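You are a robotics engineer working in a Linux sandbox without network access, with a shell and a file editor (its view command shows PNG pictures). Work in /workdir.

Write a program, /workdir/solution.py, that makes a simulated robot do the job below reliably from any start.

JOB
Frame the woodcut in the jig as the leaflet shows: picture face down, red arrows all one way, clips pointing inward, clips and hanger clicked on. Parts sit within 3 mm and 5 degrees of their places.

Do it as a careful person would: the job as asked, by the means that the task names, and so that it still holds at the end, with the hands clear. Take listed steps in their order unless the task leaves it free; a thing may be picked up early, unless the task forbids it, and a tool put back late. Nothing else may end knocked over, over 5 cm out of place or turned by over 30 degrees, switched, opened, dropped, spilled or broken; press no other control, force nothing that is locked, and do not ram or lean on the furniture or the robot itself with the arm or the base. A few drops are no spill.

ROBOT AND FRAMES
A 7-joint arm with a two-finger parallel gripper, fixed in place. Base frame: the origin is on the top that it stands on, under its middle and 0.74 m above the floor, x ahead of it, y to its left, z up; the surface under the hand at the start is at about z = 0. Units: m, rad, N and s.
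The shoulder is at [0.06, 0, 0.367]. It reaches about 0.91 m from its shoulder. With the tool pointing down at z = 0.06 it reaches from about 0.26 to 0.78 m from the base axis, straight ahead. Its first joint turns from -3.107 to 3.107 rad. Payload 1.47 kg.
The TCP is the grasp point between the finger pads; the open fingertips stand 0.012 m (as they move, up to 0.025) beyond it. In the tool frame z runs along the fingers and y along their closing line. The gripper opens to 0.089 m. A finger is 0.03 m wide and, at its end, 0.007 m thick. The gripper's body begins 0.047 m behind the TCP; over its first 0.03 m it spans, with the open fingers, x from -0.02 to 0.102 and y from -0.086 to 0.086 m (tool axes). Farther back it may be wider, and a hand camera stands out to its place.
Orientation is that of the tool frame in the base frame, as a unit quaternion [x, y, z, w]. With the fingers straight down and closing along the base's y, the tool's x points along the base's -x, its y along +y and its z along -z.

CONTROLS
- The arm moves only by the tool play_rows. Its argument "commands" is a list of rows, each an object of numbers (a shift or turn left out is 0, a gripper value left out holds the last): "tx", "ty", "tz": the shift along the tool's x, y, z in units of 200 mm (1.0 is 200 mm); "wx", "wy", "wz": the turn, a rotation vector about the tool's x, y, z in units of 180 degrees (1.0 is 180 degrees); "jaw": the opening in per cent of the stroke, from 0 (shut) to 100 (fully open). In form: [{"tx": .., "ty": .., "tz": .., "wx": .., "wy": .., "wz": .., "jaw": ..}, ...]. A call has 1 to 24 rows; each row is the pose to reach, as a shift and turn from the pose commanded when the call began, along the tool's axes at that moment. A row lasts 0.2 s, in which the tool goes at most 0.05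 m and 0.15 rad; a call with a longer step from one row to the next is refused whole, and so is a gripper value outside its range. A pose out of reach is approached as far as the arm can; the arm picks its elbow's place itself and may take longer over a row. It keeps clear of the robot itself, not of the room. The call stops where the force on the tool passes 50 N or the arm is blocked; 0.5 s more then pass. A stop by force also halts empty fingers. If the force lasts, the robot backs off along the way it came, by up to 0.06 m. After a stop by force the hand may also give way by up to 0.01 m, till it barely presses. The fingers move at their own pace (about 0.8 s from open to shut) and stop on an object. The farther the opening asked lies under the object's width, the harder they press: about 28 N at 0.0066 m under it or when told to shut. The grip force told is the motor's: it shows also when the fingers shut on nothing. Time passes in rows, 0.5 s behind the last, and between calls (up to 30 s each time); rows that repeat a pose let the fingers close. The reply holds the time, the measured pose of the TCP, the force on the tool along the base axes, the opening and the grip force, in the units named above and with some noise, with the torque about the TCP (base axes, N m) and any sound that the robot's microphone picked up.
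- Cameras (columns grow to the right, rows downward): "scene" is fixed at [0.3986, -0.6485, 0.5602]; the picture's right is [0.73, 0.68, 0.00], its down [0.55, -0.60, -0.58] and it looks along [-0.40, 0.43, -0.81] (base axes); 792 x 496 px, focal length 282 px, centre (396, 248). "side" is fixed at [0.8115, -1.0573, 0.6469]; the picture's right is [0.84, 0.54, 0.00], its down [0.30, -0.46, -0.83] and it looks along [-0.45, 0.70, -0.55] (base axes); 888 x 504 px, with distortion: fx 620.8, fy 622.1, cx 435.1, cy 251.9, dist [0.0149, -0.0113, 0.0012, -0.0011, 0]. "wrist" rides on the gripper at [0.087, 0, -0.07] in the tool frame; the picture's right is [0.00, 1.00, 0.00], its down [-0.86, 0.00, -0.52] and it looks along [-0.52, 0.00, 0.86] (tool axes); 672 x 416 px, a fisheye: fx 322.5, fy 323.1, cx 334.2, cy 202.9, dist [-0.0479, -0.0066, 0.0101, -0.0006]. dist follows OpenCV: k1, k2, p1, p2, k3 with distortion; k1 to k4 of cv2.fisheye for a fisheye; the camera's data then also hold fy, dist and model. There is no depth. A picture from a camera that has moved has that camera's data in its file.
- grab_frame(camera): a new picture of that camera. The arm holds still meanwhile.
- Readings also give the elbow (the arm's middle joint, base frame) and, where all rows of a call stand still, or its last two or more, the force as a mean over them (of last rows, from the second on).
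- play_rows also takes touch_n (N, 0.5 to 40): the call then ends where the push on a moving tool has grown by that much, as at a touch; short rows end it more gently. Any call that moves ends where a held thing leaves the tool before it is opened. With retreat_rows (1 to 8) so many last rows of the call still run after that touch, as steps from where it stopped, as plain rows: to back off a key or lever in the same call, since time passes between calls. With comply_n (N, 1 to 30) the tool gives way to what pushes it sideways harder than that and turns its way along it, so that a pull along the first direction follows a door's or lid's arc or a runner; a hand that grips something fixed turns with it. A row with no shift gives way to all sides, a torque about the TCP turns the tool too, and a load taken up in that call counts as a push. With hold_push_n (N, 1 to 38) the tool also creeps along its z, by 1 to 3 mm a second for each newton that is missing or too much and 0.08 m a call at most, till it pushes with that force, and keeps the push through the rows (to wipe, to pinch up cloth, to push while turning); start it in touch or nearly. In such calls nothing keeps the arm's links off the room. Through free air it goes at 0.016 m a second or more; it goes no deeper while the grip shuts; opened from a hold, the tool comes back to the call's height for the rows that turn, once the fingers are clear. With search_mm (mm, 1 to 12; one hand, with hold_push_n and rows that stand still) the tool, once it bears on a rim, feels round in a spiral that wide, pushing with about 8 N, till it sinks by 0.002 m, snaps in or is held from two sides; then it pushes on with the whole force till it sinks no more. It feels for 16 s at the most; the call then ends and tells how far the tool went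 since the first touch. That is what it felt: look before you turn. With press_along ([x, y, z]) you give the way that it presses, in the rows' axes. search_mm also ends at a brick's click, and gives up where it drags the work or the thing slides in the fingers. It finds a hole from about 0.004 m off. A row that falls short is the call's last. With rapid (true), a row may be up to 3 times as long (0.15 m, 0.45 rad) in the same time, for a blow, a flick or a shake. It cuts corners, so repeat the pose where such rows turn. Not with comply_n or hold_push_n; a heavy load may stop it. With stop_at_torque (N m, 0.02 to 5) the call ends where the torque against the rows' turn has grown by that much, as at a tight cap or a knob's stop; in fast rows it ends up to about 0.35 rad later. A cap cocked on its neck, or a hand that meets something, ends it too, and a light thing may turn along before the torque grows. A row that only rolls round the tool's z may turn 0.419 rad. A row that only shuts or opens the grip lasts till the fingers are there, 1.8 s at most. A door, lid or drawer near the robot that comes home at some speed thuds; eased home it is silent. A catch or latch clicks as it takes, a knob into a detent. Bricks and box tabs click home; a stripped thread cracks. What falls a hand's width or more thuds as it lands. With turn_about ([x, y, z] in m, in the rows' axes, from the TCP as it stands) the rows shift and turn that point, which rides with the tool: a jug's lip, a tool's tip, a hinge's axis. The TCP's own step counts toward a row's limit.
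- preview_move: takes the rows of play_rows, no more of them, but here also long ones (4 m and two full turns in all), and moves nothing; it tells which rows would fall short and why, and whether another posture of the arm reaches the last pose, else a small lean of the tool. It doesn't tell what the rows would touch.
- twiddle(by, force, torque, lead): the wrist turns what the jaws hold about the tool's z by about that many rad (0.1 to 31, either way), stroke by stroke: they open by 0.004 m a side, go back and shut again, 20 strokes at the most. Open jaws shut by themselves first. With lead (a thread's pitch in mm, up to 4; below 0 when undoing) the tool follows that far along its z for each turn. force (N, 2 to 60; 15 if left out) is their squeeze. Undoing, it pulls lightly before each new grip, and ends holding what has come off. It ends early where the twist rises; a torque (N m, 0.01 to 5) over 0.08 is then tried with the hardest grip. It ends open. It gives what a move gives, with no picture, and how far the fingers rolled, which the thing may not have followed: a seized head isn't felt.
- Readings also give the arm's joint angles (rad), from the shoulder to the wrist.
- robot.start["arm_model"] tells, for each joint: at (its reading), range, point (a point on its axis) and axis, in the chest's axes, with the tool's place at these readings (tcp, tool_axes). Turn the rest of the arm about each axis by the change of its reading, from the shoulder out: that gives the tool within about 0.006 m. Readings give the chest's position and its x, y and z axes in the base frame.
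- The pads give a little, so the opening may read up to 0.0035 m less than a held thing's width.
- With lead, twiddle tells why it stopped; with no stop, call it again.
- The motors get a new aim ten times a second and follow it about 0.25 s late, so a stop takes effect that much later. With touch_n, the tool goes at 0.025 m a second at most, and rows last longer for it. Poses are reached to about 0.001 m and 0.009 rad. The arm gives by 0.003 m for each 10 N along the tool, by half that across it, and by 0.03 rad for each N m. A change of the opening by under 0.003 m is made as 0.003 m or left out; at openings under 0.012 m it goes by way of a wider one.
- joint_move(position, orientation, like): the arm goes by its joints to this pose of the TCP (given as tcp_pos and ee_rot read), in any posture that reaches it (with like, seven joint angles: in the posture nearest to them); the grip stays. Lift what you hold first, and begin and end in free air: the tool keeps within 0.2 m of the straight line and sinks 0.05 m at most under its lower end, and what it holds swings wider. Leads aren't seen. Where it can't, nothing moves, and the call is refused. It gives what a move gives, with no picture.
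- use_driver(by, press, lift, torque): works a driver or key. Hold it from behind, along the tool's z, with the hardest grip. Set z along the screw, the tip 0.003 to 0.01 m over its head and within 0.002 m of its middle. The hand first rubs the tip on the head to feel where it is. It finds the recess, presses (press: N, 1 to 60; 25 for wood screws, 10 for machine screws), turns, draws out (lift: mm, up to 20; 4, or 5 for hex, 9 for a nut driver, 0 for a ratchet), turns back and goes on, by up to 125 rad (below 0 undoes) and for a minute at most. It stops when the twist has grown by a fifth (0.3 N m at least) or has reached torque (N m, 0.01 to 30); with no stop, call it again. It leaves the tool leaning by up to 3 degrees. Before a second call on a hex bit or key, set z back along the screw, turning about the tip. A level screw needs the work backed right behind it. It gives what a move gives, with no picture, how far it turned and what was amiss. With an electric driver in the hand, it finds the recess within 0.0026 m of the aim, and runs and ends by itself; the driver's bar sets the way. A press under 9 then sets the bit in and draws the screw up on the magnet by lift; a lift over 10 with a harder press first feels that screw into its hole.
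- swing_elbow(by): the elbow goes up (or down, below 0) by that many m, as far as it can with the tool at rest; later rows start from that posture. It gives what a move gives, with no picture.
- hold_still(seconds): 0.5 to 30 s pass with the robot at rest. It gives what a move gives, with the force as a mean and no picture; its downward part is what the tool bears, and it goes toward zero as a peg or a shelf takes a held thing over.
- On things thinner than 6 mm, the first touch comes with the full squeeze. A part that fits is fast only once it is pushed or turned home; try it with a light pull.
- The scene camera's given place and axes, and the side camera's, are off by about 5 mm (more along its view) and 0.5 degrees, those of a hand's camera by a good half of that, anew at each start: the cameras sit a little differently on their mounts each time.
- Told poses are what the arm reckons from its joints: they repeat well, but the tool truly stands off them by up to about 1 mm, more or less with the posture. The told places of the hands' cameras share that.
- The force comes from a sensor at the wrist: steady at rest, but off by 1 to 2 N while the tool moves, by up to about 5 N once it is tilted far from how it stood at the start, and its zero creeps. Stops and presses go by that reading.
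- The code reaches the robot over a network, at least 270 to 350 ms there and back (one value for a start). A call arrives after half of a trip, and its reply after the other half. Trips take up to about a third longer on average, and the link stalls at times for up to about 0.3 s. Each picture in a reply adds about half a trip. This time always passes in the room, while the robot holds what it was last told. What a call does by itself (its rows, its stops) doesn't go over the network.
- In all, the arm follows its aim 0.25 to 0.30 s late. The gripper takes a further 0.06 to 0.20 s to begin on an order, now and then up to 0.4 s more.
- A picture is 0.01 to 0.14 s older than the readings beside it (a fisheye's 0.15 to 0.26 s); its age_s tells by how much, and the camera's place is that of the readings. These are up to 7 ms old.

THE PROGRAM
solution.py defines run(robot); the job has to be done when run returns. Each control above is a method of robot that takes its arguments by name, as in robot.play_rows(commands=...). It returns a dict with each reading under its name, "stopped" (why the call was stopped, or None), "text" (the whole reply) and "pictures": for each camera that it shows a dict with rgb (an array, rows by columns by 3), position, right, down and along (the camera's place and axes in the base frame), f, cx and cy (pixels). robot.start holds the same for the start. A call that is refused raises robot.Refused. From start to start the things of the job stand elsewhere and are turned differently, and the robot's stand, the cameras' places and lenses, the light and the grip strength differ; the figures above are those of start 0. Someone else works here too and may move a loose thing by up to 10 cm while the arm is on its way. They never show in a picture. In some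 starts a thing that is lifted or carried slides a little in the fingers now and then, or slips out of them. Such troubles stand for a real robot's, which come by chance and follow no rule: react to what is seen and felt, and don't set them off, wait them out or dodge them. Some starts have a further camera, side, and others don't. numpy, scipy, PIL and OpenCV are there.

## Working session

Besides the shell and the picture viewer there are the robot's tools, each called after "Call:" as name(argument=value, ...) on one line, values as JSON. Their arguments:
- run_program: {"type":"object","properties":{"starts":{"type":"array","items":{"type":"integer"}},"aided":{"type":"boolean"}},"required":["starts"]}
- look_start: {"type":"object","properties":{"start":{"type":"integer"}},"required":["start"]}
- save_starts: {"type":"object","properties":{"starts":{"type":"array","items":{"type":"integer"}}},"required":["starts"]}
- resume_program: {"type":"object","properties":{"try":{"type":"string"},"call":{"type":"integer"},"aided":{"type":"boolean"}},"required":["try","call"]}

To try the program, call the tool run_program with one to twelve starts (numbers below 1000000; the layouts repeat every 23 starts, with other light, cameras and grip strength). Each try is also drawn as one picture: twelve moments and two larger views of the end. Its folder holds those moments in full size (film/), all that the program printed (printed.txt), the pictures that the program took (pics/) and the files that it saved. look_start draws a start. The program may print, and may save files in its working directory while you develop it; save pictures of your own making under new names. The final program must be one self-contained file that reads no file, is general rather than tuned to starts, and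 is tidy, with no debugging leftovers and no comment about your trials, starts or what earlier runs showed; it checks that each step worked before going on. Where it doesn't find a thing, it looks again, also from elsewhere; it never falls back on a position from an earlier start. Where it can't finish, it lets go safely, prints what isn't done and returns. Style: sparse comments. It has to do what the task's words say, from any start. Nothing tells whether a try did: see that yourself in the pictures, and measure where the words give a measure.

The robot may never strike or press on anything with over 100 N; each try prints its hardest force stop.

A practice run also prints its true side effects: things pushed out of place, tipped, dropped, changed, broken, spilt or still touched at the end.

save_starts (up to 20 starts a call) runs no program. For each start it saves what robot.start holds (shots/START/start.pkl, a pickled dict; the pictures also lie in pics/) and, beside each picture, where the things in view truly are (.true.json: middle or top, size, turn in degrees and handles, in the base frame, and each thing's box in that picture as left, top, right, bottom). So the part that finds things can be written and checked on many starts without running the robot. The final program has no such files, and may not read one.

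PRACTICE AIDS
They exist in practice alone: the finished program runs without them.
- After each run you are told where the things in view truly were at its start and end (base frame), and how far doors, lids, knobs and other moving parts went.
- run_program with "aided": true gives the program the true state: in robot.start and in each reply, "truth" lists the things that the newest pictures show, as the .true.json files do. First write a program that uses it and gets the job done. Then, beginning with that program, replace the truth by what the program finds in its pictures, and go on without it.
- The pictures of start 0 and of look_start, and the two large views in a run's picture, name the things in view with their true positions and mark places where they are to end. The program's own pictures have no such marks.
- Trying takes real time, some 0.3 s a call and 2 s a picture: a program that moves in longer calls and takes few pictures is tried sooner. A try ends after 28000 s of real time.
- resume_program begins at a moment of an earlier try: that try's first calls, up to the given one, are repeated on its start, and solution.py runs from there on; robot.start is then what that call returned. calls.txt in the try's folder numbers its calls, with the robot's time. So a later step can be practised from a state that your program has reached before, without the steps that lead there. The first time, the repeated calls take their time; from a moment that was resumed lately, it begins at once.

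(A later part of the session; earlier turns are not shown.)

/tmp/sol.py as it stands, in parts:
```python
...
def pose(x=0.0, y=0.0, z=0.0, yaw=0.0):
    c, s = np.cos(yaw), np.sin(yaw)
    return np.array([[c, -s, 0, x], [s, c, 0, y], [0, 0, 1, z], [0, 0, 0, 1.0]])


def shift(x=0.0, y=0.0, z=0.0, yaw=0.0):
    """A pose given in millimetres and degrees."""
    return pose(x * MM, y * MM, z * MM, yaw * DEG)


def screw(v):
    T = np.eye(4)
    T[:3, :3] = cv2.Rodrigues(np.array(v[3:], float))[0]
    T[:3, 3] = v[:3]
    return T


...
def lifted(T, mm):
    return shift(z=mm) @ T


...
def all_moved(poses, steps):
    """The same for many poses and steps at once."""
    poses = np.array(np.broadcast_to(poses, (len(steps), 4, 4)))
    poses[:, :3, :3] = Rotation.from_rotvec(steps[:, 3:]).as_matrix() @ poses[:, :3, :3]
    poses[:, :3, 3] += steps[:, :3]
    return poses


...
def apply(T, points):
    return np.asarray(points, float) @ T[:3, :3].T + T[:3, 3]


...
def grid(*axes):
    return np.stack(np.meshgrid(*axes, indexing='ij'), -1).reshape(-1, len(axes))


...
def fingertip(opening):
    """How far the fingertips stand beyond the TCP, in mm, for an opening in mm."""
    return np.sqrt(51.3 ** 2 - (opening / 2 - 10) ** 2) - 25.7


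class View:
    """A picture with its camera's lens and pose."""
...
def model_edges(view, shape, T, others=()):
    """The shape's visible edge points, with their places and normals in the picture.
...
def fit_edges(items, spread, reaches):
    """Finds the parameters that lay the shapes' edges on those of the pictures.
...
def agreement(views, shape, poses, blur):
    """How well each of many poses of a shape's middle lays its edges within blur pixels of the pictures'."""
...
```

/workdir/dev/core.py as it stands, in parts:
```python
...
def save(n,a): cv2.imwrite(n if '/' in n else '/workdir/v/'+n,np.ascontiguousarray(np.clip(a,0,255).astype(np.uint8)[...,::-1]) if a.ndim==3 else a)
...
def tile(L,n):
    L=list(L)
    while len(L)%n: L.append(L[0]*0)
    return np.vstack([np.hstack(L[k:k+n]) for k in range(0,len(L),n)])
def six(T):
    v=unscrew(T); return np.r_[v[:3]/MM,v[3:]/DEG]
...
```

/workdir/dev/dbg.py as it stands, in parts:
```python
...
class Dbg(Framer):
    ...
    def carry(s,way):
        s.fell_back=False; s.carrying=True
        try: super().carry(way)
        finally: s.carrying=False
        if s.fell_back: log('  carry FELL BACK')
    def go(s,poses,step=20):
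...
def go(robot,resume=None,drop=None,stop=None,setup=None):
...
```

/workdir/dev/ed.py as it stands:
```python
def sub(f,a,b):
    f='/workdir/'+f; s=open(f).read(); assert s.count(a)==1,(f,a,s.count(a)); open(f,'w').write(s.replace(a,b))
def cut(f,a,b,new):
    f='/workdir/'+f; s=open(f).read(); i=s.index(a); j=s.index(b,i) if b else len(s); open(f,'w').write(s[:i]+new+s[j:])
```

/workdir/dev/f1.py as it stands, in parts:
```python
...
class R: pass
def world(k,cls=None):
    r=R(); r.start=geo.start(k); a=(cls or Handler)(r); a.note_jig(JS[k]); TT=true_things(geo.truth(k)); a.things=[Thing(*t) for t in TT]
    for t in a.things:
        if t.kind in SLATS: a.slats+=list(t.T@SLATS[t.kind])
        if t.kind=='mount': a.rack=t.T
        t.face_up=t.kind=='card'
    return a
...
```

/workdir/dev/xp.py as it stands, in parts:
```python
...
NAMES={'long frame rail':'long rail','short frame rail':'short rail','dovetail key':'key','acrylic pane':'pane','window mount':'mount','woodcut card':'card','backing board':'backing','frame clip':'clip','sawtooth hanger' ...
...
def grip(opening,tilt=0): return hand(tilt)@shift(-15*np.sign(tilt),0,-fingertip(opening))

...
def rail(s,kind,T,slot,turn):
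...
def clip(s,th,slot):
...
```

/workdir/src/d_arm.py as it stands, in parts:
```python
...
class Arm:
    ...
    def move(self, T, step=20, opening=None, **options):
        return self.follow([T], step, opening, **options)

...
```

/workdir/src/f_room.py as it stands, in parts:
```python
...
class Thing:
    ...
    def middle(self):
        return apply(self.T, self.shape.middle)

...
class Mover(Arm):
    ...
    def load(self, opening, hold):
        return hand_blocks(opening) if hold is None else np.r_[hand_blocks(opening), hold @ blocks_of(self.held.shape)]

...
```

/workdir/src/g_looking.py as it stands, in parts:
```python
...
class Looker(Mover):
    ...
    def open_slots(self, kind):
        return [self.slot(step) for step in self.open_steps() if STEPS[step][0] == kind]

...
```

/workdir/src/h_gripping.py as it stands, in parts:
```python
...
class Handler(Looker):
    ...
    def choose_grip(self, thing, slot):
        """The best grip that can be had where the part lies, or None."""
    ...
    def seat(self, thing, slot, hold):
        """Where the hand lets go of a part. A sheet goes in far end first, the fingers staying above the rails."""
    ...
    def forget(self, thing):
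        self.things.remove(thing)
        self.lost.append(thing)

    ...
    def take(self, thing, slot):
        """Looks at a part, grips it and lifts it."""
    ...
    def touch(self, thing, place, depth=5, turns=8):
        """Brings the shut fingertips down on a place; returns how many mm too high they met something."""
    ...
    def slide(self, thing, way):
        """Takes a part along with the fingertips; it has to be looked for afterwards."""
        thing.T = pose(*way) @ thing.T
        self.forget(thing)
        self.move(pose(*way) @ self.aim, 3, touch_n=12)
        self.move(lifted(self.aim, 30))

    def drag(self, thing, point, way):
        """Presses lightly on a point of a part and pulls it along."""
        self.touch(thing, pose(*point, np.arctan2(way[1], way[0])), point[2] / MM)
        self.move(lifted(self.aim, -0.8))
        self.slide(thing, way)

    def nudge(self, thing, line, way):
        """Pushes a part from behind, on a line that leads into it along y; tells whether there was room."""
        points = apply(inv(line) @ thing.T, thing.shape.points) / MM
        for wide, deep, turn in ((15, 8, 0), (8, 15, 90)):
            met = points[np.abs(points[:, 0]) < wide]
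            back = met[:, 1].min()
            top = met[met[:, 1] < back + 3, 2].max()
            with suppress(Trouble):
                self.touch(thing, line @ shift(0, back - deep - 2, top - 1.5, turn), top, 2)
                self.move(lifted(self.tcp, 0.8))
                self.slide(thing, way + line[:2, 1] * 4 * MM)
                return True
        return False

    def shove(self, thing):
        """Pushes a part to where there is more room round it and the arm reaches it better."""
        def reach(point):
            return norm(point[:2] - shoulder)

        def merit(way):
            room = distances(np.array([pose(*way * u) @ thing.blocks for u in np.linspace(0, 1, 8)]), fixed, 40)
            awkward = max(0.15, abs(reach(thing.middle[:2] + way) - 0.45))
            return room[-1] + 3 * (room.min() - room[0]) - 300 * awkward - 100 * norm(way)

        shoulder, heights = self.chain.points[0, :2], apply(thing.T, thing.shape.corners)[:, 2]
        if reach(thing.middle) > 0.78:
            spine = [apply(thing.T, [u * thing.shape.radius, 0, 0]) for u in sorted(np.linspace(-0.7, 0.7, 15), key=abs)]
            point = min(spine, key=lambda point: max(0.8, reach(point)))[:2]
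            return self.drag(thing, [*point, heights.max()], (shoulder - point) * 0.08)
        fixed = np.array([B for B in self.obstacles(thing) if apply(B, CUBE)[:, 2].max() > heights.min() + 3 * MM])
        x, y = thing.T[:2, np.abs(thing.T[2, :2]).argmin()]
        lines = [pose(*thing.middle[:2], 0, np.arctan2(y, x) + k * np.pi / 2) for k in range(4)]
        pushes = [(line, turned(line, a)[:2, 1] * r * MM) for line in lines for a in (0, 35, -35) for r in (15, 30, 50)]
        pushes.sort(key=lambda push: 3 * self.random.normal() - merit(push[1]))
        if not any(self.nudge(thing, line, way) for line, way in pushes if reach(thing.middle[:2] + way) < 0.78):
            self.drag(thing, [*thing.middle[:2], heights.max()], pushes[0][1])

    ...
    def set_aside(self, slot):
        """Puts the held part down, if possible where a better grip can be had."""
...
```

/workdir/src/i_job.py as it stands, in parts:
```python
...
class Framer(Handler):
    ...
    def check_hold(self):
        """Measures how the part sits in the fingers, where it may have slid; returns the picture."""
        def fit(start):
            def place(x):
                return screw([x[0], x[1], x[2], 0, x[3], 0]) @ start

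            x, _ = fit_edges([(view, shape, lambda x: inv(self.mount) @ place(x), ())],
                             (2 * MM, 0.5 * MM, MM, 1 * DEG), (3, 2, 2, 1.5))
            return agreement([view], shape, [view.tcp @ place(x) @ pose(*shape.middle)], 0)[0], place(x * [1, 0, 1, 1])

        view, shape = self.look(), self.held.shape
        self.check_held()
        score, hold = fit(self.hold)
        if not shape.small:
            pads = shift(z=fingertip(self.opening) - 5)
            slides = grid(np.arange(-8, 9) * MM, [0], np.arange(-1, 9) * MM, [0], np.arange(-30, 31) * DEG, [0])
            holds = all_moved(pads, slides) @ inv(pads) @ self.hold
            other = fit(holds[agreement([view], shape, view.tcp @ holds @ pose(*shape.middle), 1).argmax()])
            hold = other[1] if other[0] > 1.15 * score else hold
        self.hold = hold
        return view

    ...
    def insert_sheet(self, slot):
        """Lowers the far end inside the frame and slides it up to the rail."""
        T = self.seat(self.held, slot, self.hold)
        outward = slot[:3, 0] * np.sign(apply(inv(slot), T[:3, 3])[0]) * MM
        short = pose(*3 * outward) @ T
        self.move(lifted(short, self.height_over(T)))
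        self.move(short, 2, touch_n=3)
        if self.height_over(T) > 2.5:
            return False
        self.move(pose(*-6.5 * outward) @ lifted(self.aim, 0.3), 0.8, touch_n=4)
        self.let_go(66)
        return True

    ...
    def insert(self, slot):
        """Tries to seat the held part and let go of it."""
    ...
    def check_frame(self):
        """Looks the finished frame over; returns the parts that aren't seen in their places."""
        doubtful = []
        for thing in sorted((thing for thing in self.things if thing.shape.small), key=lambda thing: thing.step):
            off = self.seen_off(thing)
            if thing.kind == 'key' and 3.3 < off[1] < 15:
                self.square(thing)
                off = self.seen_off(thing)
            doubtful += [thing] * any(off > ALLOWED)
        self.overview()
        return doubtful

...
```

```bash
cd /workdir; python dev/sm.py 036 700 | sed -E '/^[0-9]+ S[0-9]+ (clip|key): h[0-9.]+$/d'
```

```text
== 036_start136
541 S16 hanger: aside |562 h6.8 inplacekeyTrue0.49[-0.0,-1.0,-4.7]true[-0.5,0.2,1.0,-4.2]tilt0/0 PRINT square@593,1122s PRINT square@607,1143s DONE []@645,1195s
== 036_start137
230 S6 key: SLIP |244 e0.26 e*0.2@-117,-121,-8t4 aside |274 SLIP |288 e0.46 e*0.21@-156,-58,-9t0
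604 S16 hanger: h2.7 DONE []@667,1259s
== 036_start138
293 S8 pane: hold![-7.8,-0.1,0.1,0.1]tilt8/7 wall -3.2 -0.2 False h11.0 T(pane does not sit right) |318 e0.24@-3,0,16t5 DRAGn |336 e0.74@-1,-1,10t0
577 S16 hanger: h2.8 DONE []@642,1223s
== 036_start139
88 S1 long rail: SLIP |101 e0.54@-128,-228,-9t0
134 S2 short rail: T(grip on short rail failed) |146 e0.5@405,-303,-9t0
324 S8 pane: wall 0.7 1.3 True
564 S15 clip: SLIP |579 e0.73 e*0.69@-142,-125,-9t0 h6.5
616 S16 hanger: h-4.0 DRAGn T(hanger could not be gripped where it lay) |630 e0.48 e*0.37@136,-15,-9t0 h-3.8 DRAGn T(hanger could not be gripped where it lay) |657 e0.4 e*0.39@136,-59,-9t0 aside |691 h3.0 inplacekeyTrue0.54[0.3,0.2,-3.6]true[-0.5,-0.8,1.0,-4.1]tilt0/0 PRINT square@716,1458s DONE []@762,1522s
== 036_start140
67 S0 long rail: T(grip on long rail failed) |79 e0.35@141,-172,-9t0
146 S2 short rail: slid[0.8,9.6,-3.0]
279 S7 key: SLIP |293 e0.34 e*0.34@36,-169,-9t0
340 S8 pane: SLIP |353 e0.52@-216,-54,3t0
534 S13 clip: aside |551 h5.7
620 S16 hanger: h7.1 DONE []@684,1306s
== 036_start141
410 S11 backing: SLIP |424 e0.58@62,-200,-9t0
558 S16 hanger: aside |575 PRINT square@600,1148s PRINT square@614,1168s PRINT square@628,1190s DONE []@666,1242s
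```

```bash
cd /workdir; grep -h -B2 "hold pane" runs/035_start133/log.txt runs/036_start138/log.txt | cut -c1-150; grep -h "hold pane" runs/0{28,29,30,33,34,35,36}*/log.txt | sed -E 's/.*hold pane (\[[^]]*\]).*true(\[[^]]*\]).*/\1\2/' | tr -d ' ' | tr '\n' ' '; echo; grep "inplace key\|square" runs/036_start140/log.txt | tail -5 | cut -c1-120; cat > dev/n2.py <<'E'
import sys,glob; sys.path.insert(0,'/workdir/dev')
from core import *
from xp import NAMES
L=[]
for f in sorted(glob.glob('/workdir/runs/035_start133/hold*.pkl')+glob.glob('/workdir/runs/036_start138/hold*.pkl')):
    d=pickle.load(open(f,'rb'))
    if d['kind']!='pane': continue
    v=View.__new__(View); v.__dict__.update(d['view']); v.rgb=v.rgb.astype(np.float32)
    im=v.rgb.clip(0,255).astype(np.uint8).copy(); _,uv,_=model_edges(v,SHAPES['pane'],inv(v.T)@v.tcp@d['T'])
    for p in uv[::3]: cv2.circle(im,tuple(np.round(p).astype(int).tolist()),1,(0,255,0),-1)
    L.append(im); print(f)
save('a.png',tile(L,2))
E
python dev/n2.py
```

```text
[363 737s]   sight pane [0.7, 0.25] moved [0.1, -0.1, 0.0, 0.1]  true[-0.2, 0.1, 0.5, 0.0] tilt0/0
[369 748s]   took pane tilt 0 w 58 58.0 fits True short -0.0 part tilt 0
[373 757s]   hold pane [9.6, 0.7, 0.2] o 58.0 true[9.0, -0.0, 0.7, 0.0] tilt8/8
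--
[297 579s]   sight pane [0.74, 0.41] moved [-0.4, -0.0, 0.0, 0.1]  true[0.7, -0.9, 0.5, -0.7] tilt0/0
[303 590s]   took pane tilt 0 w 58 57.9 fits True short 0.2 part tilt 0
[307 602s]   hold pane [7.5, 0.9, 0.6] o 57.9 true[-7.8, -0.1, 0.1, 0.1] tilt8/7
[-0.4,-0.5,0.1][0.7,-0.5,0.0,-0.0] [-0.7,-0.3,0.1][-0.0,0.2,0.6,0.1] [0.6,-0.0,0.3][-0.6,0.1,-0.2,0.0] [0.9,0.1,-0.3][0.3,0.0,0.0,0.2] [0.8,-0.8,1.7][1.5,-0.2,0.2,0.1] [-2.0,1.0,-0.3][2.2,0.7,0.8,0.3] [0.5,-0.5,0.1][1.2,0.4,1.0,0.3] [-0.0,-0.3,-0.2][1.6,0.6,0.3,0.3] [0.8,2.3,2.1][0.5,0.5,0.8,0.3] [0.8,-0.8,0.2][-0.9,0.7,0.9,0.2] [0.2,0.3,-0.3][-0.2,1.4,0.8,-0.0] [0.8,0.6,-0.3][-0.7,-0.4,1.1,0.2] [0.3,0.4,0.0][-0.5,1.0,-0.0,-0.8] [1.9,-0.6,0.6][2.4,0.3,1.2,-0.7] [0.0,-0.2,1.0][2.5,0.4,1.5,-0.6] [-0.4,0.2,0.3][0.5,-0.7,0.6,-0.6] [0.8,0.5,-0.1][-1.0,-0.1,0.7,-0.1] [-0.5,-0.0,-0.8][-0.8,0.1,-0.2,-1.0] [0.7,0.2,-0.3][-1.1,-0.1,-0.3,0.3] [0.3,0.2,-0.0][0.9,0.4,0.5,-0.3] [-1.2,0.9,0.7][-1.7,0.8,-0.4,0.1] [-0.4,0.5,0.4][-1.4,0.2,0.6,-0.3] [-0.6,0.2,-0.2][-0.7,0.4,0.5,-0.2] [-0.7,0.1,-0.5][-1.3,0.3,-0.0,-0.0] [0.5,0.4,0.1][-0.4,0.9,0.0,0.1] [0.4,0.3,-0.3][-0.4,-0.3,0.7,-0.0] [1.0,1.2,-2.8][0.5,0.3,0.5,-0.2] [-0.4,-0.1,-0.9][0.7,0.7,0.8,-0.8] [0.4,-0.6,0.7][0.5,0.4,0.9,-0.8] [0.2,0.0,0.6][1.6,0.5,-0.3,-0.8] [-0.6,0.9,0.8][1.2,0.5,-0.4,-0.8] [-0.4,0.2,0.4][1.5,0.3,0.1,-0.8] [0.1,-0.4,-0.6][0.6,0.4,-0.0,0.2] [-0.2,0.0,-0.1][0.8,-0.1,0.3,0.2] [-0.2,0.7,0.0][0.7,-1.4,0.2,-0.0] [-0.3,0.3,0.2][0.7,0.0,0.2,0.1] [0.2,0.1,-0.1][-0.2,-1.3,0.9,0.1] [0.5,0.2,0.1][0.6,0.4,0.5,-0.0] [1.1,-0.4,-0.4][0.1,0.1,0.1,0.3] [-1.6,0.8,0.8][-0.9,-1.1,-0.2,0.1] [0.4,0.1,-0.4][0.2,0.9,0.0,-0.3] [9.6,0.7,0.2][9.0,-0.0,0.7,0.0] [0.4,0.2,-0.0][0.1,1.1,0.5,0.1] [1.5,-0.1,-0.4][0.1,-0.5,-0.4,-0.1] [0.1,-0.1,-0.0][0.2,-0.5,0.3,-0.1] [0.1,0.3,-0.2][-0.1,-0.2,0.4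,-0.0] [-0.2,-0.0,0.4][0.9,-0.0,0.2,0.3] [7.5,0.9,0.6][-7.8,-0.1,0.1,0.1] [-0.1,0.1,-0.0][1.2,-0.2,0.1,-0.2] [0.3,0.3,-0.0][0.3,0.7,-0.1,0.1] [0.3,0.3,-0.4][-0.0,-0.3,0.6,-0.0] 
[340 685s]   inplace key True 0.9 [-0.2, -0.2, 0.5] true[-0.1, -0.0, 1.0, 0.1] tilt0/0
[648 1258s]   inplace key True 0.53 [0.6, 1.1, -0.2] true[0.3, 0.7, 1.0, -0.9] tilt0/0
[652 1263s]   inplace key True 0.52 [0.1, -0.2, -3.3] true[0.8, -0.3, 1.0, -3.9] tilt0/0
[656 1268s]   inplace key True 0.49 [0.8, 0.1, -0.2] true[1.3, 0.2, 1.0, 0.1] tilt0/0
[660 1274s]   inplace key True 0.55 [0.4, 0.2, -0.8] true[-0.1, -0.0, 1.0, -0.9] tilt0/0
/workdir/runs/035_start133/hold373.pkl
/workdir/runs/036_start138/hold307.pkl
```

View /workdir/v/a.png

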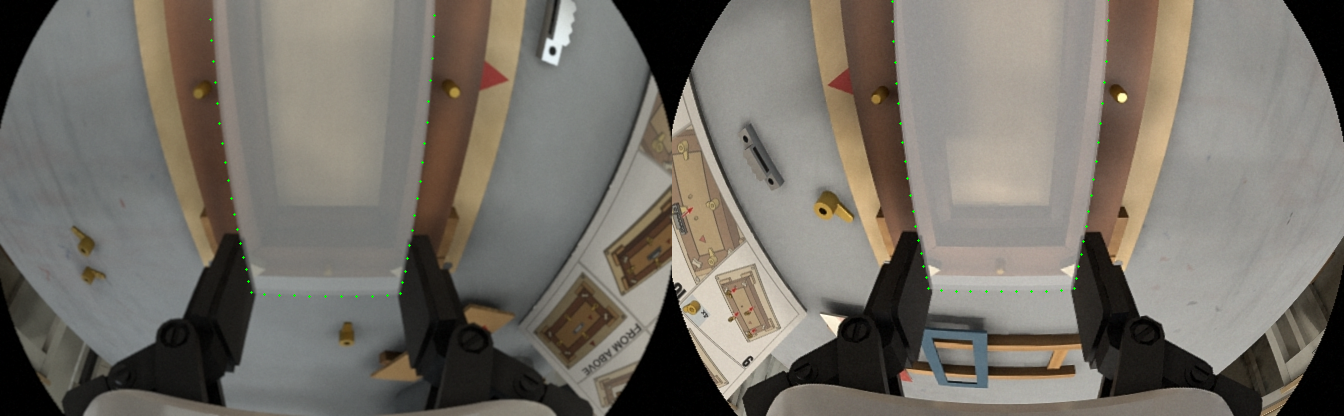

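```bash
cd /workdir/dev; cat > n3.py <<'E'
import sys,glob; sys.path.insert(0,'/workdir/dev')
from core import *
from xp import NAMES
for f in sorted(glob.glob('/workdir/runs/02[5-9]*/hold*.pkl')+glob.glob('/workdir/runs/03*/hold*.pkl')):
    d=pickle.load(open(f,'rb')); kind=d['kind']; shape=SHAPES[kind]
    if shape.small or not d['truth']: continue
    view=View.__new__(View); view.__dict__.update(d['view']); view.rgb=view.rgb.astype(np.float32); mount=d['mount']; H=d['T']
    def fit(start):
        place=lambda x: screw([x[0], x[1], x[2], 0, x[3], 0]) @ start
        x, _ = fit_edges([(view, shape, lambda x: inv(mount) @ place(x), ())],(2 * MM, 0.5 * MM, MM, 1 * DEG), (3, 2, 2, 1.5))
        return agreement([view], shape, [view.tcp @ place(x) @ pose(*shape.middle)], 0)[0], place(x * [1, 0, 1, 1])
    s,h=fit(H); pads = shift(z=fingertip(d.get('opening',58)) - 5)
    slides = grid(np.arange(-8, 9) * MM, [0], np.arange(-1, 9) * MM, [0], np.arange(-30, 31) * DEG, [0])
    holds = all_moved(pads, slides) @ inv(pads) @ H
    s2,h2=fit(holds[agreement([view], shape, view.tcp @ holds @ pose(*shape.middle), 1).argmax()])
    L=[t for t in d['truth'] if NAMES.get(t['name'])==kind]
    if not L or s2<1.08*s: continue
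    e=[min(norm(t['centre']-apply(view.tcp@x,shape.middle)) for t in L)/MM for x in (h,h2)]
    if abs(e[0]-e[1])>1.2: print(f[14:-4],kind,round(s,2),round(s2,2),'ratio',round(s2/s,2),'err',np.round(e,1),np.round(six(h2@inv(H))[[0,2,4]],1))
E
timeout 560 python n3.py
```

```text
028_start47/hold516 mount 0.3 0.35 ratio 1.17 err [3.3 2.1] [-1.8  0.7  2. ]
028_start47/hold595 card -0.01 0.21 ratio -19.4 err [19.9  6.5] [-2.6  8.3 -8. ]
028_start55/hold173 short rail 0.04 0.33 ratio 7.96 err [6.2 1.7] [1.1 6.1 0.8]
028_start55/hold424 pane 0.25 0.31 ratio 1.21 err [2.4 1. ] [0.8 2.3 2.1]
028_start64/hold389 pane 0.29 0.32 ratio 1.09 err [1.4 7.6] [7.4 1.4 0.4]
030_start60/hold308 pane 0.28 0.31 ratio 1.09 err [1.9 7.8] [8.  1.4 1.3]
033_start120/hold165 short rail 0.24 0.33 ratio 1.35 err [3.2 0.9] [-0.   3.7 -0. ]
034_start126/hold376 pane 0.28 0.32 ratio 1.14 err [ 1.5 10.2] [9.  1.5 0.9]
034_start128/hold326 pane 0.27 0.31 ratio 1.13 err [1.6 8.1] [8.1 0.5 0.3]
034_start128/hold356 mount 0.26 0.29 ratio 1.12 err [0.6 2.4] [ 4.5 -1.7 -2.9]
035_start132/hold330 pane 0.3 0.33 ratio 1.12 err [ 0.9 10.4] [10.3  1.2  0.6]
035_start133/hold373 pane 0.25 0.3 ratio 1.19 err [0.7 9. ] [9.6 0.7 0.2]
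035_start134/hold401 pane 0.3 0.35 ratio 1.15 err [1.2 9.6] [-8.9 -0.4 -0.5]
036_start137/hold378 pane 0.29 0.32 ratio 1.08 err [0.9 6.6] [6.7 1.9 2.3]
036_start137/hold409 mount 0.31 0.33 ratio 1.08 err [1.  3.2] [-2.2  1.5  0.6]
036_start138/hold307 pane 0.26 0.31 ratio 1.2 err [0.6 7.8] [7.5 0.9 0.6]
036_start140/hold160 short rail 0.03 0.3 ratio 10.68 err [11.6  2.2] [ 0.8  9.6 -3. ]
```

```bash
cd /workdir/dev; cat > /tmp/p.py <<'E'
from ed import *
sub('src/i_job.py',"""            hold = other[1] if other[0] > 1.15 * score else hold
""","""            # A lengthwise slide needs more proof: edges that show through the pane look like its end.
            hold = other[1] if other[0] > score * (1.12 + 0.04 * abs(other[1] - hold)[0, 3] / MM) else hold
""")
sub('src/i_job.py',"pose(*-6.5 * outward)","pose(*-15 * outward)")
sub('src/i_job.py',"3.3 < off[1] < 15","2.5 < off[1] < 15")
E
PYTHONPATH=. python /tmp/p.py
```

```text
(no output)
```

Call:
run_program(starts=[142,143,144,145,146,147], aided=true)

```text
start 142: the program ran to its end; ended at 1122 s after 615 calls; force stops 0; side effects: none; picture: runs/037_start142/film.png
truly, at the start (base frame, m): long frame rail middle [0.303, -0.478, 0.015], turned 97.0 degrees; long frame rail middle [0.444, -0.636, 0.015], turned -115.0 degrees; short frame rail middle [0.295, -0.307, 0.015], turned 168.0 degrees; short frame rail middle [0.28, -0.183, 0.015], turned 148.0 degrees; dovetail key middle [0.367, -0.592, 0.009], turned -94.0 degrees; dovetail key middle [0.373, -0.138, 0.009], turned -162.0 degrees; dovetail key middle [0.202, -0.195, 0.009], turned 158.0 degrees; dovetail key middle [0.095, -0.405, 0.009], turned -99.0 degrees; acrylic pane middle [0.254, -0.766, 0.014], turned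 89.0 degrees; window mount middle [0.164, -0.765, 0.013], turned 89.0 degrees; woodcut card middle [0.074, -0.764, 0.013], turned 89.0 degrees; backing board middle [0.105, -0.183, 0.017], turned 83.0 degrees; frame clip middle [0.404, -0.414, 0.006], turned 67.0 degrees; frame clip middle [0.093, -0.53, 0.006], turned 115.0 degrees; frame clip middle [0.055, -0.385, 0.006], turned -102.0 degrees; frame clip middle [0.273, -0.053, 0.006], turned -14.0 degrees
truly, at the end (base frame, m): long frame rail middle [0.238, -0.48, 0.024], turned 90.0 degrees; long frame rail middle [0.162, -0.48, 0.024], turned -90.0 degrees; short frame rail middle [0.2, -0.563, 0.024], turned 0.0 degrees; short frame rail middle [0.2, -0.397, 0.024], turned -180.0 degrees; dovetail key middle [0.161, -0.397, 0.028], turned -135.0 degrees; dovetail key middle [0.239, -0.564, 0.028], turned 45.0 degrees; dovetail key middle [0.161, -0.564, 0.028], turned 135.0 degrees; dovetail key middle [0.239, -0.397, 0.028], turned 135.0 degrees; acrylic pane middle [0.2, -0.481, 0.02], turned 89.0 degrees; window mount middle [0.2, -0.481, 0.023], turned 90.0 degrees; woodcut card middle [0.2, -0.48, 0.025], turned -91.0 degrees; backing board middle [0.2, -0.48, 0.031], turned 90.0 degrees; frame clip middle [0.166, -0.48, 0.037], turned -91.0 degrees; frame clip middle [0.234, -0.48, 0.037], turned 90.0 degrees; frame clip middle [0.2, -0.401, 0.037], turned 180.0 degrees; frame clip middle [0.2, -0.559, 0.037], turned 0.0 degrees
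end (16, 1) 615 1121.3 570 cpu 74 MB 284

start 143: the program ran to its end; ended at 1264 s after 673 calls; force stops 0; side effects: none; picture: runs/037_start143/film.png
truly, at the start (base frame, m): long frame rail middle [0.623, 0.008, 0.015], turned 8.0 degrees; long frame rail middle [0.822, -0.188, 0.015], turned 174.0 degrees; short frame rail middle [0.545, 0.183, 0.015], turned -143.0 degrees; short frame rail middle [0.442, -0.022, 0.015], turned -136.0 degrees; dovetail key middle [0.646, -0.162, 0.009], turned -176.0 degrees; dovetail key middle [0.416, 0.078, 0.009], turned 175.0 degrees; dovetail key middle [0.369, 0.128, 0.009], turned 47.0 degrees; dovetail key middle [0.178, 0.162, 0.009], turned -153.0 degrees; acrylic pane middle [0.731, -0.293, 0.014], turned 138.0 degrees; window mount middle [0.671, -0.36, 0.013], turned 138.0 degrees; woodcut card middle [0.611, -0.427, 0.013], turned 138.0 degrees; backing board middle [0.254, -0.028, 0.017], turned 162.0 degrees; frame clip middle [0.473, 0.115, 0.006], turned 137.0 degrees; frame clip middle [0.424, -0.261, 0.006], turned 138.0 degrees; frame clip middle [0.541, 0.068, 0.006], turned 30.0 degrees; frame clip middle [0.216, 0.202, 0.006], turned -11.0 degrees
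truly, at the end (base frame, m): long frame rail middle [0.544, -0.136, 0.024], turned 135.0 degrees; long frame rail middle [0.489, -0.19, 0.024], turned -45.0 degrees; short frame rail middle [0.458, -0.104, 0.024], turned -135.0 degrees; short frame rail middle [0.575, -0.222, 0.024], turned 45.0 degrees; dovetail key middle [0.485, -0.076, 0.028], turned -180.0 degrees; dovetail key middle [0.43, -0.131, 0.028], turned 89.0 degrees; dovetail key middle [0.548, -0.249, 0.028], turned 2.0 degrees; dovetail key middle [0.603, -0.194, 0.028], turned -90.0 degrees; acrylic pane middle [0.516, -0.162, 0.02], turned -45.0 degrees; window mount middle [0.515, -0.163, 0.023], turned -45.0 degrees; woodcut card middle [0.515, -0.163, 0.025], turned -45.0 degrees; backing board middle [0.516, -0.162, 0.031], turned 135.0 degrees; frame clip middle [0.541, -0.139, 0.037], turned 135.0 degrees; frame clip middle [0.492, -0.187, 0.037], turned -46.0 degrees; frame clip middle [0.461, -0.107, 0.037], turned -135.0 degrees; frame clip middle [0.572, -0.219, 0.037], turned 45.0 degrees
end (16, 1) 673 1263.4 640 cpu 92 MB 303

start 144: the program ran to its end; ended at 1204 s after 642 calls; force stops 0; side effects: none; picture: runs/037_start144/film.png
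truly, at the start (base frame, m): long frame rail middle [0.564, -0.127, 0.015], turned -140.0 degrees; long frame rail middle [0.564, -0.567, 0.015], turned -99.0 degrees; short frame rail middle [0.446, -0.307, 0.015], turned 122.0 degrees; short frame rail middle [0.411, -0.202, 0.015], turned 163.0 degrees; dovetail key middle [0.441, -0.506, 0.009], turned 3.0 degrees; dovetail key middle [0.205, -0.451, 0.009], turned 69.0 degrees; dovetail key middle [0.451, -0.057, 0.009], turned -167.0 degrees; dovetail key middle [0.207, -0.204, 0.009], turned -180.0 degrees; acrylic pane middle [0.353, -0.696, 0.014], turned 75.0 degrees; window mount middle [0.266, -0.672, 0.013], turned 75.0 degrees; woodcut card middle [0.18, -0.648, 0.013], turned 75.0 degrees; backing board middle [0.275, -0.138, 0.017], turned 85.0 degrees; frame clip middle [0.409, -0.086, 0.006], turned 106.0 degrees; frame clip middle [0.349, -0.064, 0.006], turned 35.0 degrees; frame clip middle [0.342, 0.018, 0.006], turned -42.0 degrees; frame clip middle [0.146, -0.281, 0.006], turned -59.0 degrees
truly, at the end (base frame, m): long frame rail middle [0.338, -0.38, 0.024], turned 90.0 degrees; long frame rail middle [0.262, -0.38, 0.024], turned -90.0 degrees; short frame rail middle [0.301, -0.297, 0.024], turned -180.0 degrees; short frame rail middle [0.3, -0.463, 0.024], turned 0.0 degrees; dovetail key middle [0.261, -0.463, 0.028], turned 134.0 degrees; dovetail key middle [0.262, -0.296, 0.028], turned -135.0 degrees; dovetail key middle [0.339, -0.463, 0.028], turned 45.0 degrees; dovetail key middle [0.339, -0.296, 0.028], turned 134.0 degrees; acrylic pane middle [0.3, -0.38, 0.02], turned -90.0 degrees; window mount middle [0.3, -0.379, 0.023], turned -90.0 degrees; woodcut card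 middle [0.3, -0.38, 0.025], turned -90.0 degrees; backing board middle [0.3, -0.38, 0.031], turned 90.0 degrees; frame clip middle [0.334, -0.38, 0.037], turned 90.0 degrees; frame clip middle [0.3, -0.459, 0.037], turned 0.0 degrees; frame clip middle [0.301, -0.301, 0.037], turned -180.0 degrees; frame clip middle [0.266, -0.38, 0.037], turned -90.0 degrees
end (16, 1) 642 1203.8 609 cpu 82 MB 324

start 145: the program ran to its end; ended at 1273 s after 690 calls; force stops 0; side effects: none; picture: runs/037_start145/film.png
truly, at the start (base frame, m): long frame rail middle [0.482, -0.262, 0.015], turned -115.0 degrees; long frame rail middle [0.486, -0.604, 0.015], turned 21.0 degrees; short frame rail middle [0.391, -0.359, 0.015], turned 97.0 degrees; short frame rail middle [0.294, -0.219, 0.015], turned 123.0 degrees; dovetail key middle [0.227, -0.035, 0.009], turned -90.0 degrees; dovetail key middle [0.203, -0.64, 0.009], turned -135.0 degrees; dovetail key middle [0.337, -0.469, 0.009], turned -15.0 degrees; dovetail key middle [0.293, -0.37, 0.009], turned -138.0 degrees; acrylic pane middle [0.242, -0.778, 0.014], turned 82.0 degrees; window mount middle [0.153, -0.765, 0.013], turned 82.0 degrees; woodcut card middle [0.064, -0.752, 0.013], turned 82.0 degrees; backing board middle [0.084, -0.238, 0.017], turned 116.0 degrees; frame clip middle [0.206, -0.174, 0.006], turned -26.0 degrees; frame clip middle [0.39, -0.502, 0.006], turned -82.0 degrees; frame clip middle [0.099, -0.367, 0.006], turned -47.0 degrees; frame clip middle [0.28, -0.078, 0.006], turned 123.0 degrees
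truly, at the end (base frame, m): long frame rail middle [0.238, -0.48, 0.024], turned 90.0 degrees; long frame rail middle [0.162, -0.48, 0.024], turned -90.0 degrees; short frame rail middle [0.2, -0.563, 0.024], turned 0.0 degrees; short frame rail middle [0.2, -0.397, 0.024], turned 180.0 degrees; dovetail key middle [0.239, -0.564, 0.028], turned 43.0 degrees; dovetail key middle [0.162, -0.564, 0.028], turned -46.0 degrees; dovetail key middle [0.162, -0.396, 0.028], turned 44.0 degrees; dovetail key middle [0.239, -0.397, 0.028], turned -45.0 degrees; acrylic pane middle [0.2, -0.48, 0.02], turned 90.0 degrees; window mount middle [0.201, -0.48, 0.023], turned 90.0 degrees; woodcut card middle [0.201, -0.48, 0.025], turned -90.0 degrees; backing board middle [0.201, -0.481, 0.031], turned 90.0 degrees; frame clip middle [0.2, -0.559, 0.037], turned 0.0 degrees; frame clip middle [0.166, -0.48, 0.037], turned -90.0 degrees; frame clip middle [0.234, -0.48, 0.037], turned 90.0 degrees; frame clip middle [0.2, -0.401, 0.037], turned 179.0 degrees
end (16, 1) 690 1272.1 653 cpu 94 MB 292

start 146: the program ran to its end; ended at 1236 s after 628 calls; force stops 0; side effects: none; picture: runs/037_start146/film.png
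truly, at the start (base frame, m): long frame rail middle [0.605, -0.033, 0.015], turned 128.0 degrees; long frame rail middle [0.676, -0.005, 0.015], turned 128.0 degrees; short frame rail middle [0.529, 0.197, 0.015], turned 143.0 degrees; short frame rail middle [0.421, 0.231, 0.015], turned -142.0 degrees; dovetail key middle [0.345, 0.12, 0.009], turned 134.0 degrees; dovetail key middle [0.606, 0.101, 0.009], turned 149.0 degrees; dovetail key middle [0.215, 0.177, 0.009], turned 11.0 degrees; dovetail key middle [0.302, 0.186, 0.009], turned -104.0 degrees; acrylic pane middle [0.823, -0.183, 0.014], turned 133.0 degrees; window mount middle [0.757, -0.245, 0.013], turned 133.0 degrees; woodcut card middle [0.692, -0.307, 0.013], turned 133.0 degrees; backing board middle [0.273, 0.032, 0.017], turned 135.0 degrees; frame clip middle [0.26, 0.237, 0.006], turned 155.0 degrees; frame clip middle [0.699, 0.061, 0.006], turned -26.0 degrees; frame clip middle [0.478, 0.071, 0.006], turned 162.0 degrees; frame clip middle [0.522, 0.062, 0.006], turned -44.0 degrees
truly, at the end (base frame, m): long frame rail middle [0.544, -0.065, 0.024], turned 135.0 degrees; long frame rail middle [0.489, -0.119, 0.024], turned -45.0 degrees; short frame rail middle [0.576, -0.151, 0.024], turned 45.0 degrees; short frame rail middle [0.458, -0.033, 0.024], turned -135.0 degrees; dovetail key middle [0.485, -0.006, 0.028], turned -178.0 degrees; dovetail key middle [0.603, -0.124, 0.028], turned 90.0 degrees; dovetail key middle [0.43, -0.06, 0.028], turned -91.0 degrees; dovetail key middle [0.548, -0.178, 0.028], turned -178.0 degrees; acrylic pane middle [0.517, -0.091, 0.02], turned 135.0 degrees; window mount middle [0.517, -0.092, 0.023], turned 135.0 degrees; woodcut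 card middle [0.516, -0.092, 0.025], turned -45.0 degrees; backing board middle [0.517, -0.092, 0.031], turned 135.0 degrees; frame clip middle [0.492, -0.116, 0.037], turned -45.0 degrees; frame clip middle [0.461, -0.036, 0.037], turned -135.0 degrees; frame clip middle [0.541, -0.068, 0.037], turned 135.0 degrees; frame clip middle [0.573, -0.148, 0.037], turned 46.0 degrees
end (16, 1) 628 1235.7 653 cpu 92 MB 324

start 147: the program ran to its end; ended at 1302 s after 696 calls; force stops 0; side effects: none; picture: runs/037_start147/film.png
truly, at the start (base frame, m): long frame rail middle [0.46, -0.254, 0.015], turned 110.0 degrees; long frame rail middle [0.455, -0.68, 0.015], turned 112.0 degrees; short frame rail middle [0.457, -0.459, 0.015], turned 119.0 degrees; short frame rail middle [0.267, 0.085, 0.015], turned 56.0 degrees; dovetail key middle [0.139, -0.296, 0.009], turned 125.0 degrees; dovetail key middle [0.099, -0.192, 0.009], turned 94.0 degrees; dovetail key middle [0.477, -0.045, 0.009], turned -46.0 degrees; dovetail key middle [0.345, -0.175, 0.009], turned -37.0 degrees; acrylic pane middle [0.292, -0.636, 0.014], turned 90.0 degrees; window mount middle [0.202, -0.636, 0.013], turned 90.0 degrees; woodcut card middle [0.112, -0.636, 0.013], turned 90.0 degrees; backing board middle [0.182, -0.068, 0.017], turned 86.0 degrees; frame clip middle [0.206, -0.193, 0.006], turned 100.0 degrees; frame clip middle [0.407, -0.121, 0.006], turned 156.0 degrees; frame clip middle [0.295, -0.057, 0.006], turned -69.0 degrees; frame clip middle [0.546, -0.13, 0.006], turned -7.0 degrees
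truly, at the end (base frame, m): long frame rail middle [0.288, -0.38, 0.024], turned 90.0 degrees; long frame rail middle [0.212, -0.38, 0.024], turned -90.0 degrees; short frame rail middle [0.25, -0.463, 0.024], turned 0.0 degrees; short frame rail middle [0.25, -0.297, 0.024], turned -180.0 degrees; dovetail key middle [0.212, -0.296, 0.028], turned 45.0 degrees; dovetail key middle [0.288, -0.463, 0.028], turned 45.0 degrees; dovetail key middle [0.211, -0.463, 0.028], turned 135.0 degrees; dovetail key middle [0.289, -0.296, 0.028], turned 134.0 degrees; acrylic pane middle [0.25, -0.38, 0.02], turned 90.0 degrees; window mount middle [0.251, -0.38, 0.023], turned 90.0 degrees; woodcut card middle [0.25, -0.38, 0.025], turned -90.0 degrees; backing board middle [0.251, -0.379, 0.031], turned 90.0 degrees; frame clip middle [0.25, -0.459, 0.037], turned -2.0 degrees; frame clip middle [0.216, -0.38, 0.037], turned -92.0 degrees; frame clip middle [0.25, -0.301, 0.037], turned -180.0 degrees; frame clip middle [0.284, -0.38, 0.037], turned 90.0 degrees
end (16, 1) 696 1301.0 666 cpu 92 MB 343
```

```bash
cd /workdir; python dev/sm.py 037 700 | sed -E '/^[0-9]+ S[0-9]+ (clip|key): h[0-9.]+$/d'
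```

```text
== 037_start142
346 S10 card: sight![0.3,-2.1,-0.3,0.1]tilt0/0 |369
539 S16 hanger: inplacekeyFalse0.53[-0.3,0.1,-5.0]true[-0.1,-0.2,1.0,-3.8]tilt1/0 PRINT square@569,1056s DONE []@615,1121s
== 037_start143
145 S3 short rail: SLIP |158 e0.42@127,-126,-9t0
276 S7 key: aside |294 h11.5
362 S9 mount: slid[1.7,-0.7,-3.5]
547 S15 clip: SLIP |563 e0.6 e*0.58@-62,-132,-9t0
599 S16 hanger: PRINT square@631,1204s DONE []@673,1263s
== 037_start144
153 S3 short rail: T(grip on short rail failed) |165 e0.38@124,-183,-9t0
563 S16 hanger: PRINT square@596,1142s DONE []@642,1204s
== 037_start145
55 S0 long rail: h2.6
78 S1 long rail: sight!none T(long rail is not seen as it was) |83 e0.31@-192,-224,-9t0 aside |113 SLIP |128 e0.5@-22,-261,-9t0
161 S2 short rail: slid[-0.4,4.8,-0.2]
377 S9 mount: slid[1.9,-0.8,-3.4]
405 S10 card: |428 SLIP |446 e0.86@132,-235,-9t0
613 S16 hanger: PRINT square@648,1214s DONE []@690,1272s
== 037_start146
280 S8 pane: h8.1 h4.0 slid[0.2,-0.5,2.3]
321 S9 mount: wall -9.5 0.8 True T(mount does not sit right) |346 e0.28@-8,0,19t4 h-2.9 DRAGn |363 e0.33@-1,0,14t0
565 S16 hanger: DONE []@628,1236s
== 037_start147
96 S1 long rail: aside |112 h2.6
194 S4 key: sight!none T(key is not seen as it was) |199 e0.26 e*0.4@429,-204,-9t0
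622 S16 hanger: PRINT square@658,1247s DONE []@696,1301s
```

```bash
cd /workdir; grep -A22 "STEP 8" runs/037_start146/log.txt | cut -c1-150; grep -h " wall " runs/0{33,34,35,36,37}*/log.txt | awk '{print $4}' | sort -n | awk '{a[NR]=$1} END{print NR,a[1],a[2],a[3],a[4],a[5],a[6],a[int(NR/2)],a[NR-2],a[NR-1],a[NR]}'
```

```text
[280 559s] STEP 8 pane 1
[284 566s]   sight pane [0.49, 0.48] moved [-1.5, -0.4, 0.0, -0.2]  true[0.6, -0.6, 0.5, -0.4] tilt0/0
[290 577s]   took pane tilt 15 w 58 58.0 fits True short 0.9 part tilt 0
[294 587s]   hold pane [-0.3, 0.5, 0.2] o 58.0 true[-0.2, 0.4, 0.7, -0.9] tilt8/8
[296 591s]    height insert_sheet 8.1
[299 594s]   hold pane [0.6, -0.7, 0.8] o 58.0 true[0.5, 0.1, 0.4, 0.1] tilt6/7
[301 599s]    height insert_sheet 4.0
[304 601s]   hold pane [0.2, -0.5, 2.3] o 58.0 true[1.7, -0.4, 1.0, 0.1] tilt4/6
[306 606s]    height insert_sheet 0.3
[307 609s]   wall -2.1 0.8 True
[313 620s]    height touch 0.1
[320 632s]    height touch -0.1
[321 634s] STEP 9 mount 1
[325 639s]   sight mount [0.88, 0.21] moved [-2.7, 2.4, 0.0, 0.1]  true[0.8, 0.1, -0.3, -0.5] tilt0/0
[331 651s]   took mount tilt 0 w 58 58.0 fits True short 0.2 part tilt 0
[335 661s]   hold mount [1.8, -0.8, -1.3] o 58.0 true[2.0, -0.8, 0.7, 0.8] tilt7/8
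[337 665s]    height insert_sheet 0.3
[338 670s]   wall -9.5 0.8 True
[344 681s]    height touch 2.1
[345 683s]   TROUBLE the mount does not sit right
[346 684s]  again 9 mount 2
[356 702s]   EXAMINE mount 0.28 [-8.0, -0.4, 18.8] tilt 4 off 8  true[0.8, -0.3, -1.0, -0.5] tilt4/4
[360 721s]    height touch -2.9
120 -9.5 -3.4 -3.2 -2.6 -2.5 -2.4 -1.2 0.7 0.7 1.0
```

```bash
cd /workdir/dev; cat > /tmp/p.py <<'E'
from ed import *
sub('src/h_gripping.py',"""        self.touch(thing, pose(*point, np.arctan2(way[1], way[0])), point[2] / MM)
        self.move(lifted(self.aim, -0.8))
        self.slide(thing, way)
""","""        try:
            self.touch(thing, pose(*point, np.arctan2(way[1], way[0])), point[2] / MM)
        except Trouble:
            self.forget(thing)
            raise
        self.move(lifted(self.aim, -0.8))
        self.slide(thing, way)

    def fish(self, rail, mount):
        \"\"\"Draws in a rail that lies beyond the hand's reach, with the mount's window hung over its pin.\"\"\"
        out = rail.T[:2, 3] - self.chain.points[0, :2]
        place = pose(*rail.T[:2, 3], 19 * MM, np.arctan2(out[1], out[0])) @ shift(-44)
        place = place @ shift(yaw=180 * (mount.T[:2, 0] @ out < 0))
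        self.take(mount, place)
        if self.grip.fits:
            way = [lifted(self.seat(mount, place, self.hold), z) for z in (30, 0)]
            self.carry(way)
            self.move(way[1], 3, touch_n=3)
            self.slide(rail, -0.15 * out)
        self.set_aside(self.open_slots('mount')[0])
""")
sub('src/h_gripping.py',"""            return self.drag(thing, [*point, heights.max()], (shoulder - point) * 0.08)
""","""            mounts = [other for other in self.things if other.kind == 'mount' and other.racked and not other.fitted]
            if reach(point) > 0.835 and 'rail' in thing.kind and mounts:
                return self.fish(thing, mounts[0])
            return self.drag(thing, [*point, heights.max()], (shoulder - point) * 0.08)
""")
E
PYTHONPATH=. python /tmp/p.py; cat > r2.py <<'E'
from f1 import *
for k in range(23):
    a=world(k,Framer); R=max((t for t in a.things if t.kind=='long rail'),key=lambda t:norm(t.middle[:2]-[.06,0])); m=[t for t in a.things if t.kind=='mount'][0]
    u=R.middle[:2]-[.06,0]; r0=norm(u); u/=r0; o=[]
    for r in (.86,.89,.92,.94):
        if r>r0+.11: continue
        R.T=pose(*([.06,0]+u*r),0,np.arctan2(u[1],u[0])+np.pi/2); out=u*r
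        place = pose(*R.T[:2, 3], 19 * MM, np.arctan2(out[1], out[0])) @ shift(-44)
        place = place @ shift(yaw=180 * (m.T[:2, 0] @ out < 0))
        g=a.choose_grip(m,place); o.append(f'{r}:{int(g.fits)}t{np.degrees(np.arccos(-g.T[2,2])):.0f}')
    if o: print(k,*o,end=' | ')
E
python r2.py; cat > /workdir/solution.py <<'E'
import sys; sys.path.insert(0,'/workdir/dev')
import dbg
def run(robot): dbg.go(robot)
E
```

```text
1 0.86:1t30 | 3 0.86:1t30 0.89:1t30 | 5 0.86:1t30 0.89:1t30 | 6 0.86:1t30 | 9 0.86:1t30 0.89:1t30 | 10 0.86:1t30 | 11 0.86:1t30 0.89:1t30 | 12 0.86:1t30 0.89:1t30 | 13 0.86:1t30 0.89:1t30 0.92:1t45 | 15 0.86:1t30 0.89:1t30 | 18 0.86:1t30 | 19 0.86:1t30 0.89:1t30 0.92:1t45 | 20 0.86:1t30 0.89:1t30 0.92:1t45 0.94:1t45 | 21 0.86:1t30 0.89:1t30 0.92:1t45 | 22 0.86:1t30 0.89:1t30 | 
```

```bash
cd /workdir; cat solution.py; ls dev src; wc -l src/*
```

```text
import sys; sys.path.insert(0,'/workdir/dev')
import dbg
def run(robot): dbg.go(robot)
dev:
__pycache__
build.py
c1.py
c2.py
ck_backing.pkl
ck_card.pkl
ck_clips.pkl
ck_flipped.pkl
ck_keys.pkl
ck_mount.pkl
ck_pane.pkl
ck_r1.pkl
ck_r2.pkl
ck_r4.pkl
core.py
d1.py
d2.py
d3.py
d4.py
dbg.py
det1.pkl
det10.pkl
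det13.pkl
det17.pkl
det18.pkl
det3.pkl
det5.pkl
det8.pkl
e1.py
e2.py
e3.py
e4.py
e5.py
ed.py
exp_common.py
f1.py
f2.py
f3.py
g1.py
g2.py
geo.py
hang.py
jigs.pkl
m1.py
m2.py
m3.py
m4.py
m5.py
m6.py
m7.py
m8.py
m9.py
n1.py
n2.py
n3.py
pics.py
r1.py
r2.py
sheet.py
show.sh
sides.py
sm.py
solution_031.py
t1.py
t2.py
vis.py
wrapper.txt
x003.npy
x004.npy
xp.py
z1.py

src:
a_geometry.py
b_shapes.py
c_vision.py
d_arm.py
e_finding.py
f_room.py
g_looking.py
h_gripping.py
i_job.py
  128 src/a_geometry.py
  135 src/b_shapes.py
  208 src/c_vision.py
  133 src/d_arm.py
  139 src/e_finding.py
  230 src/f_room.py
  306 src/g_looking.py
  376 src/h_gripping.py
  308 src/i_job.py
 1963 total
```

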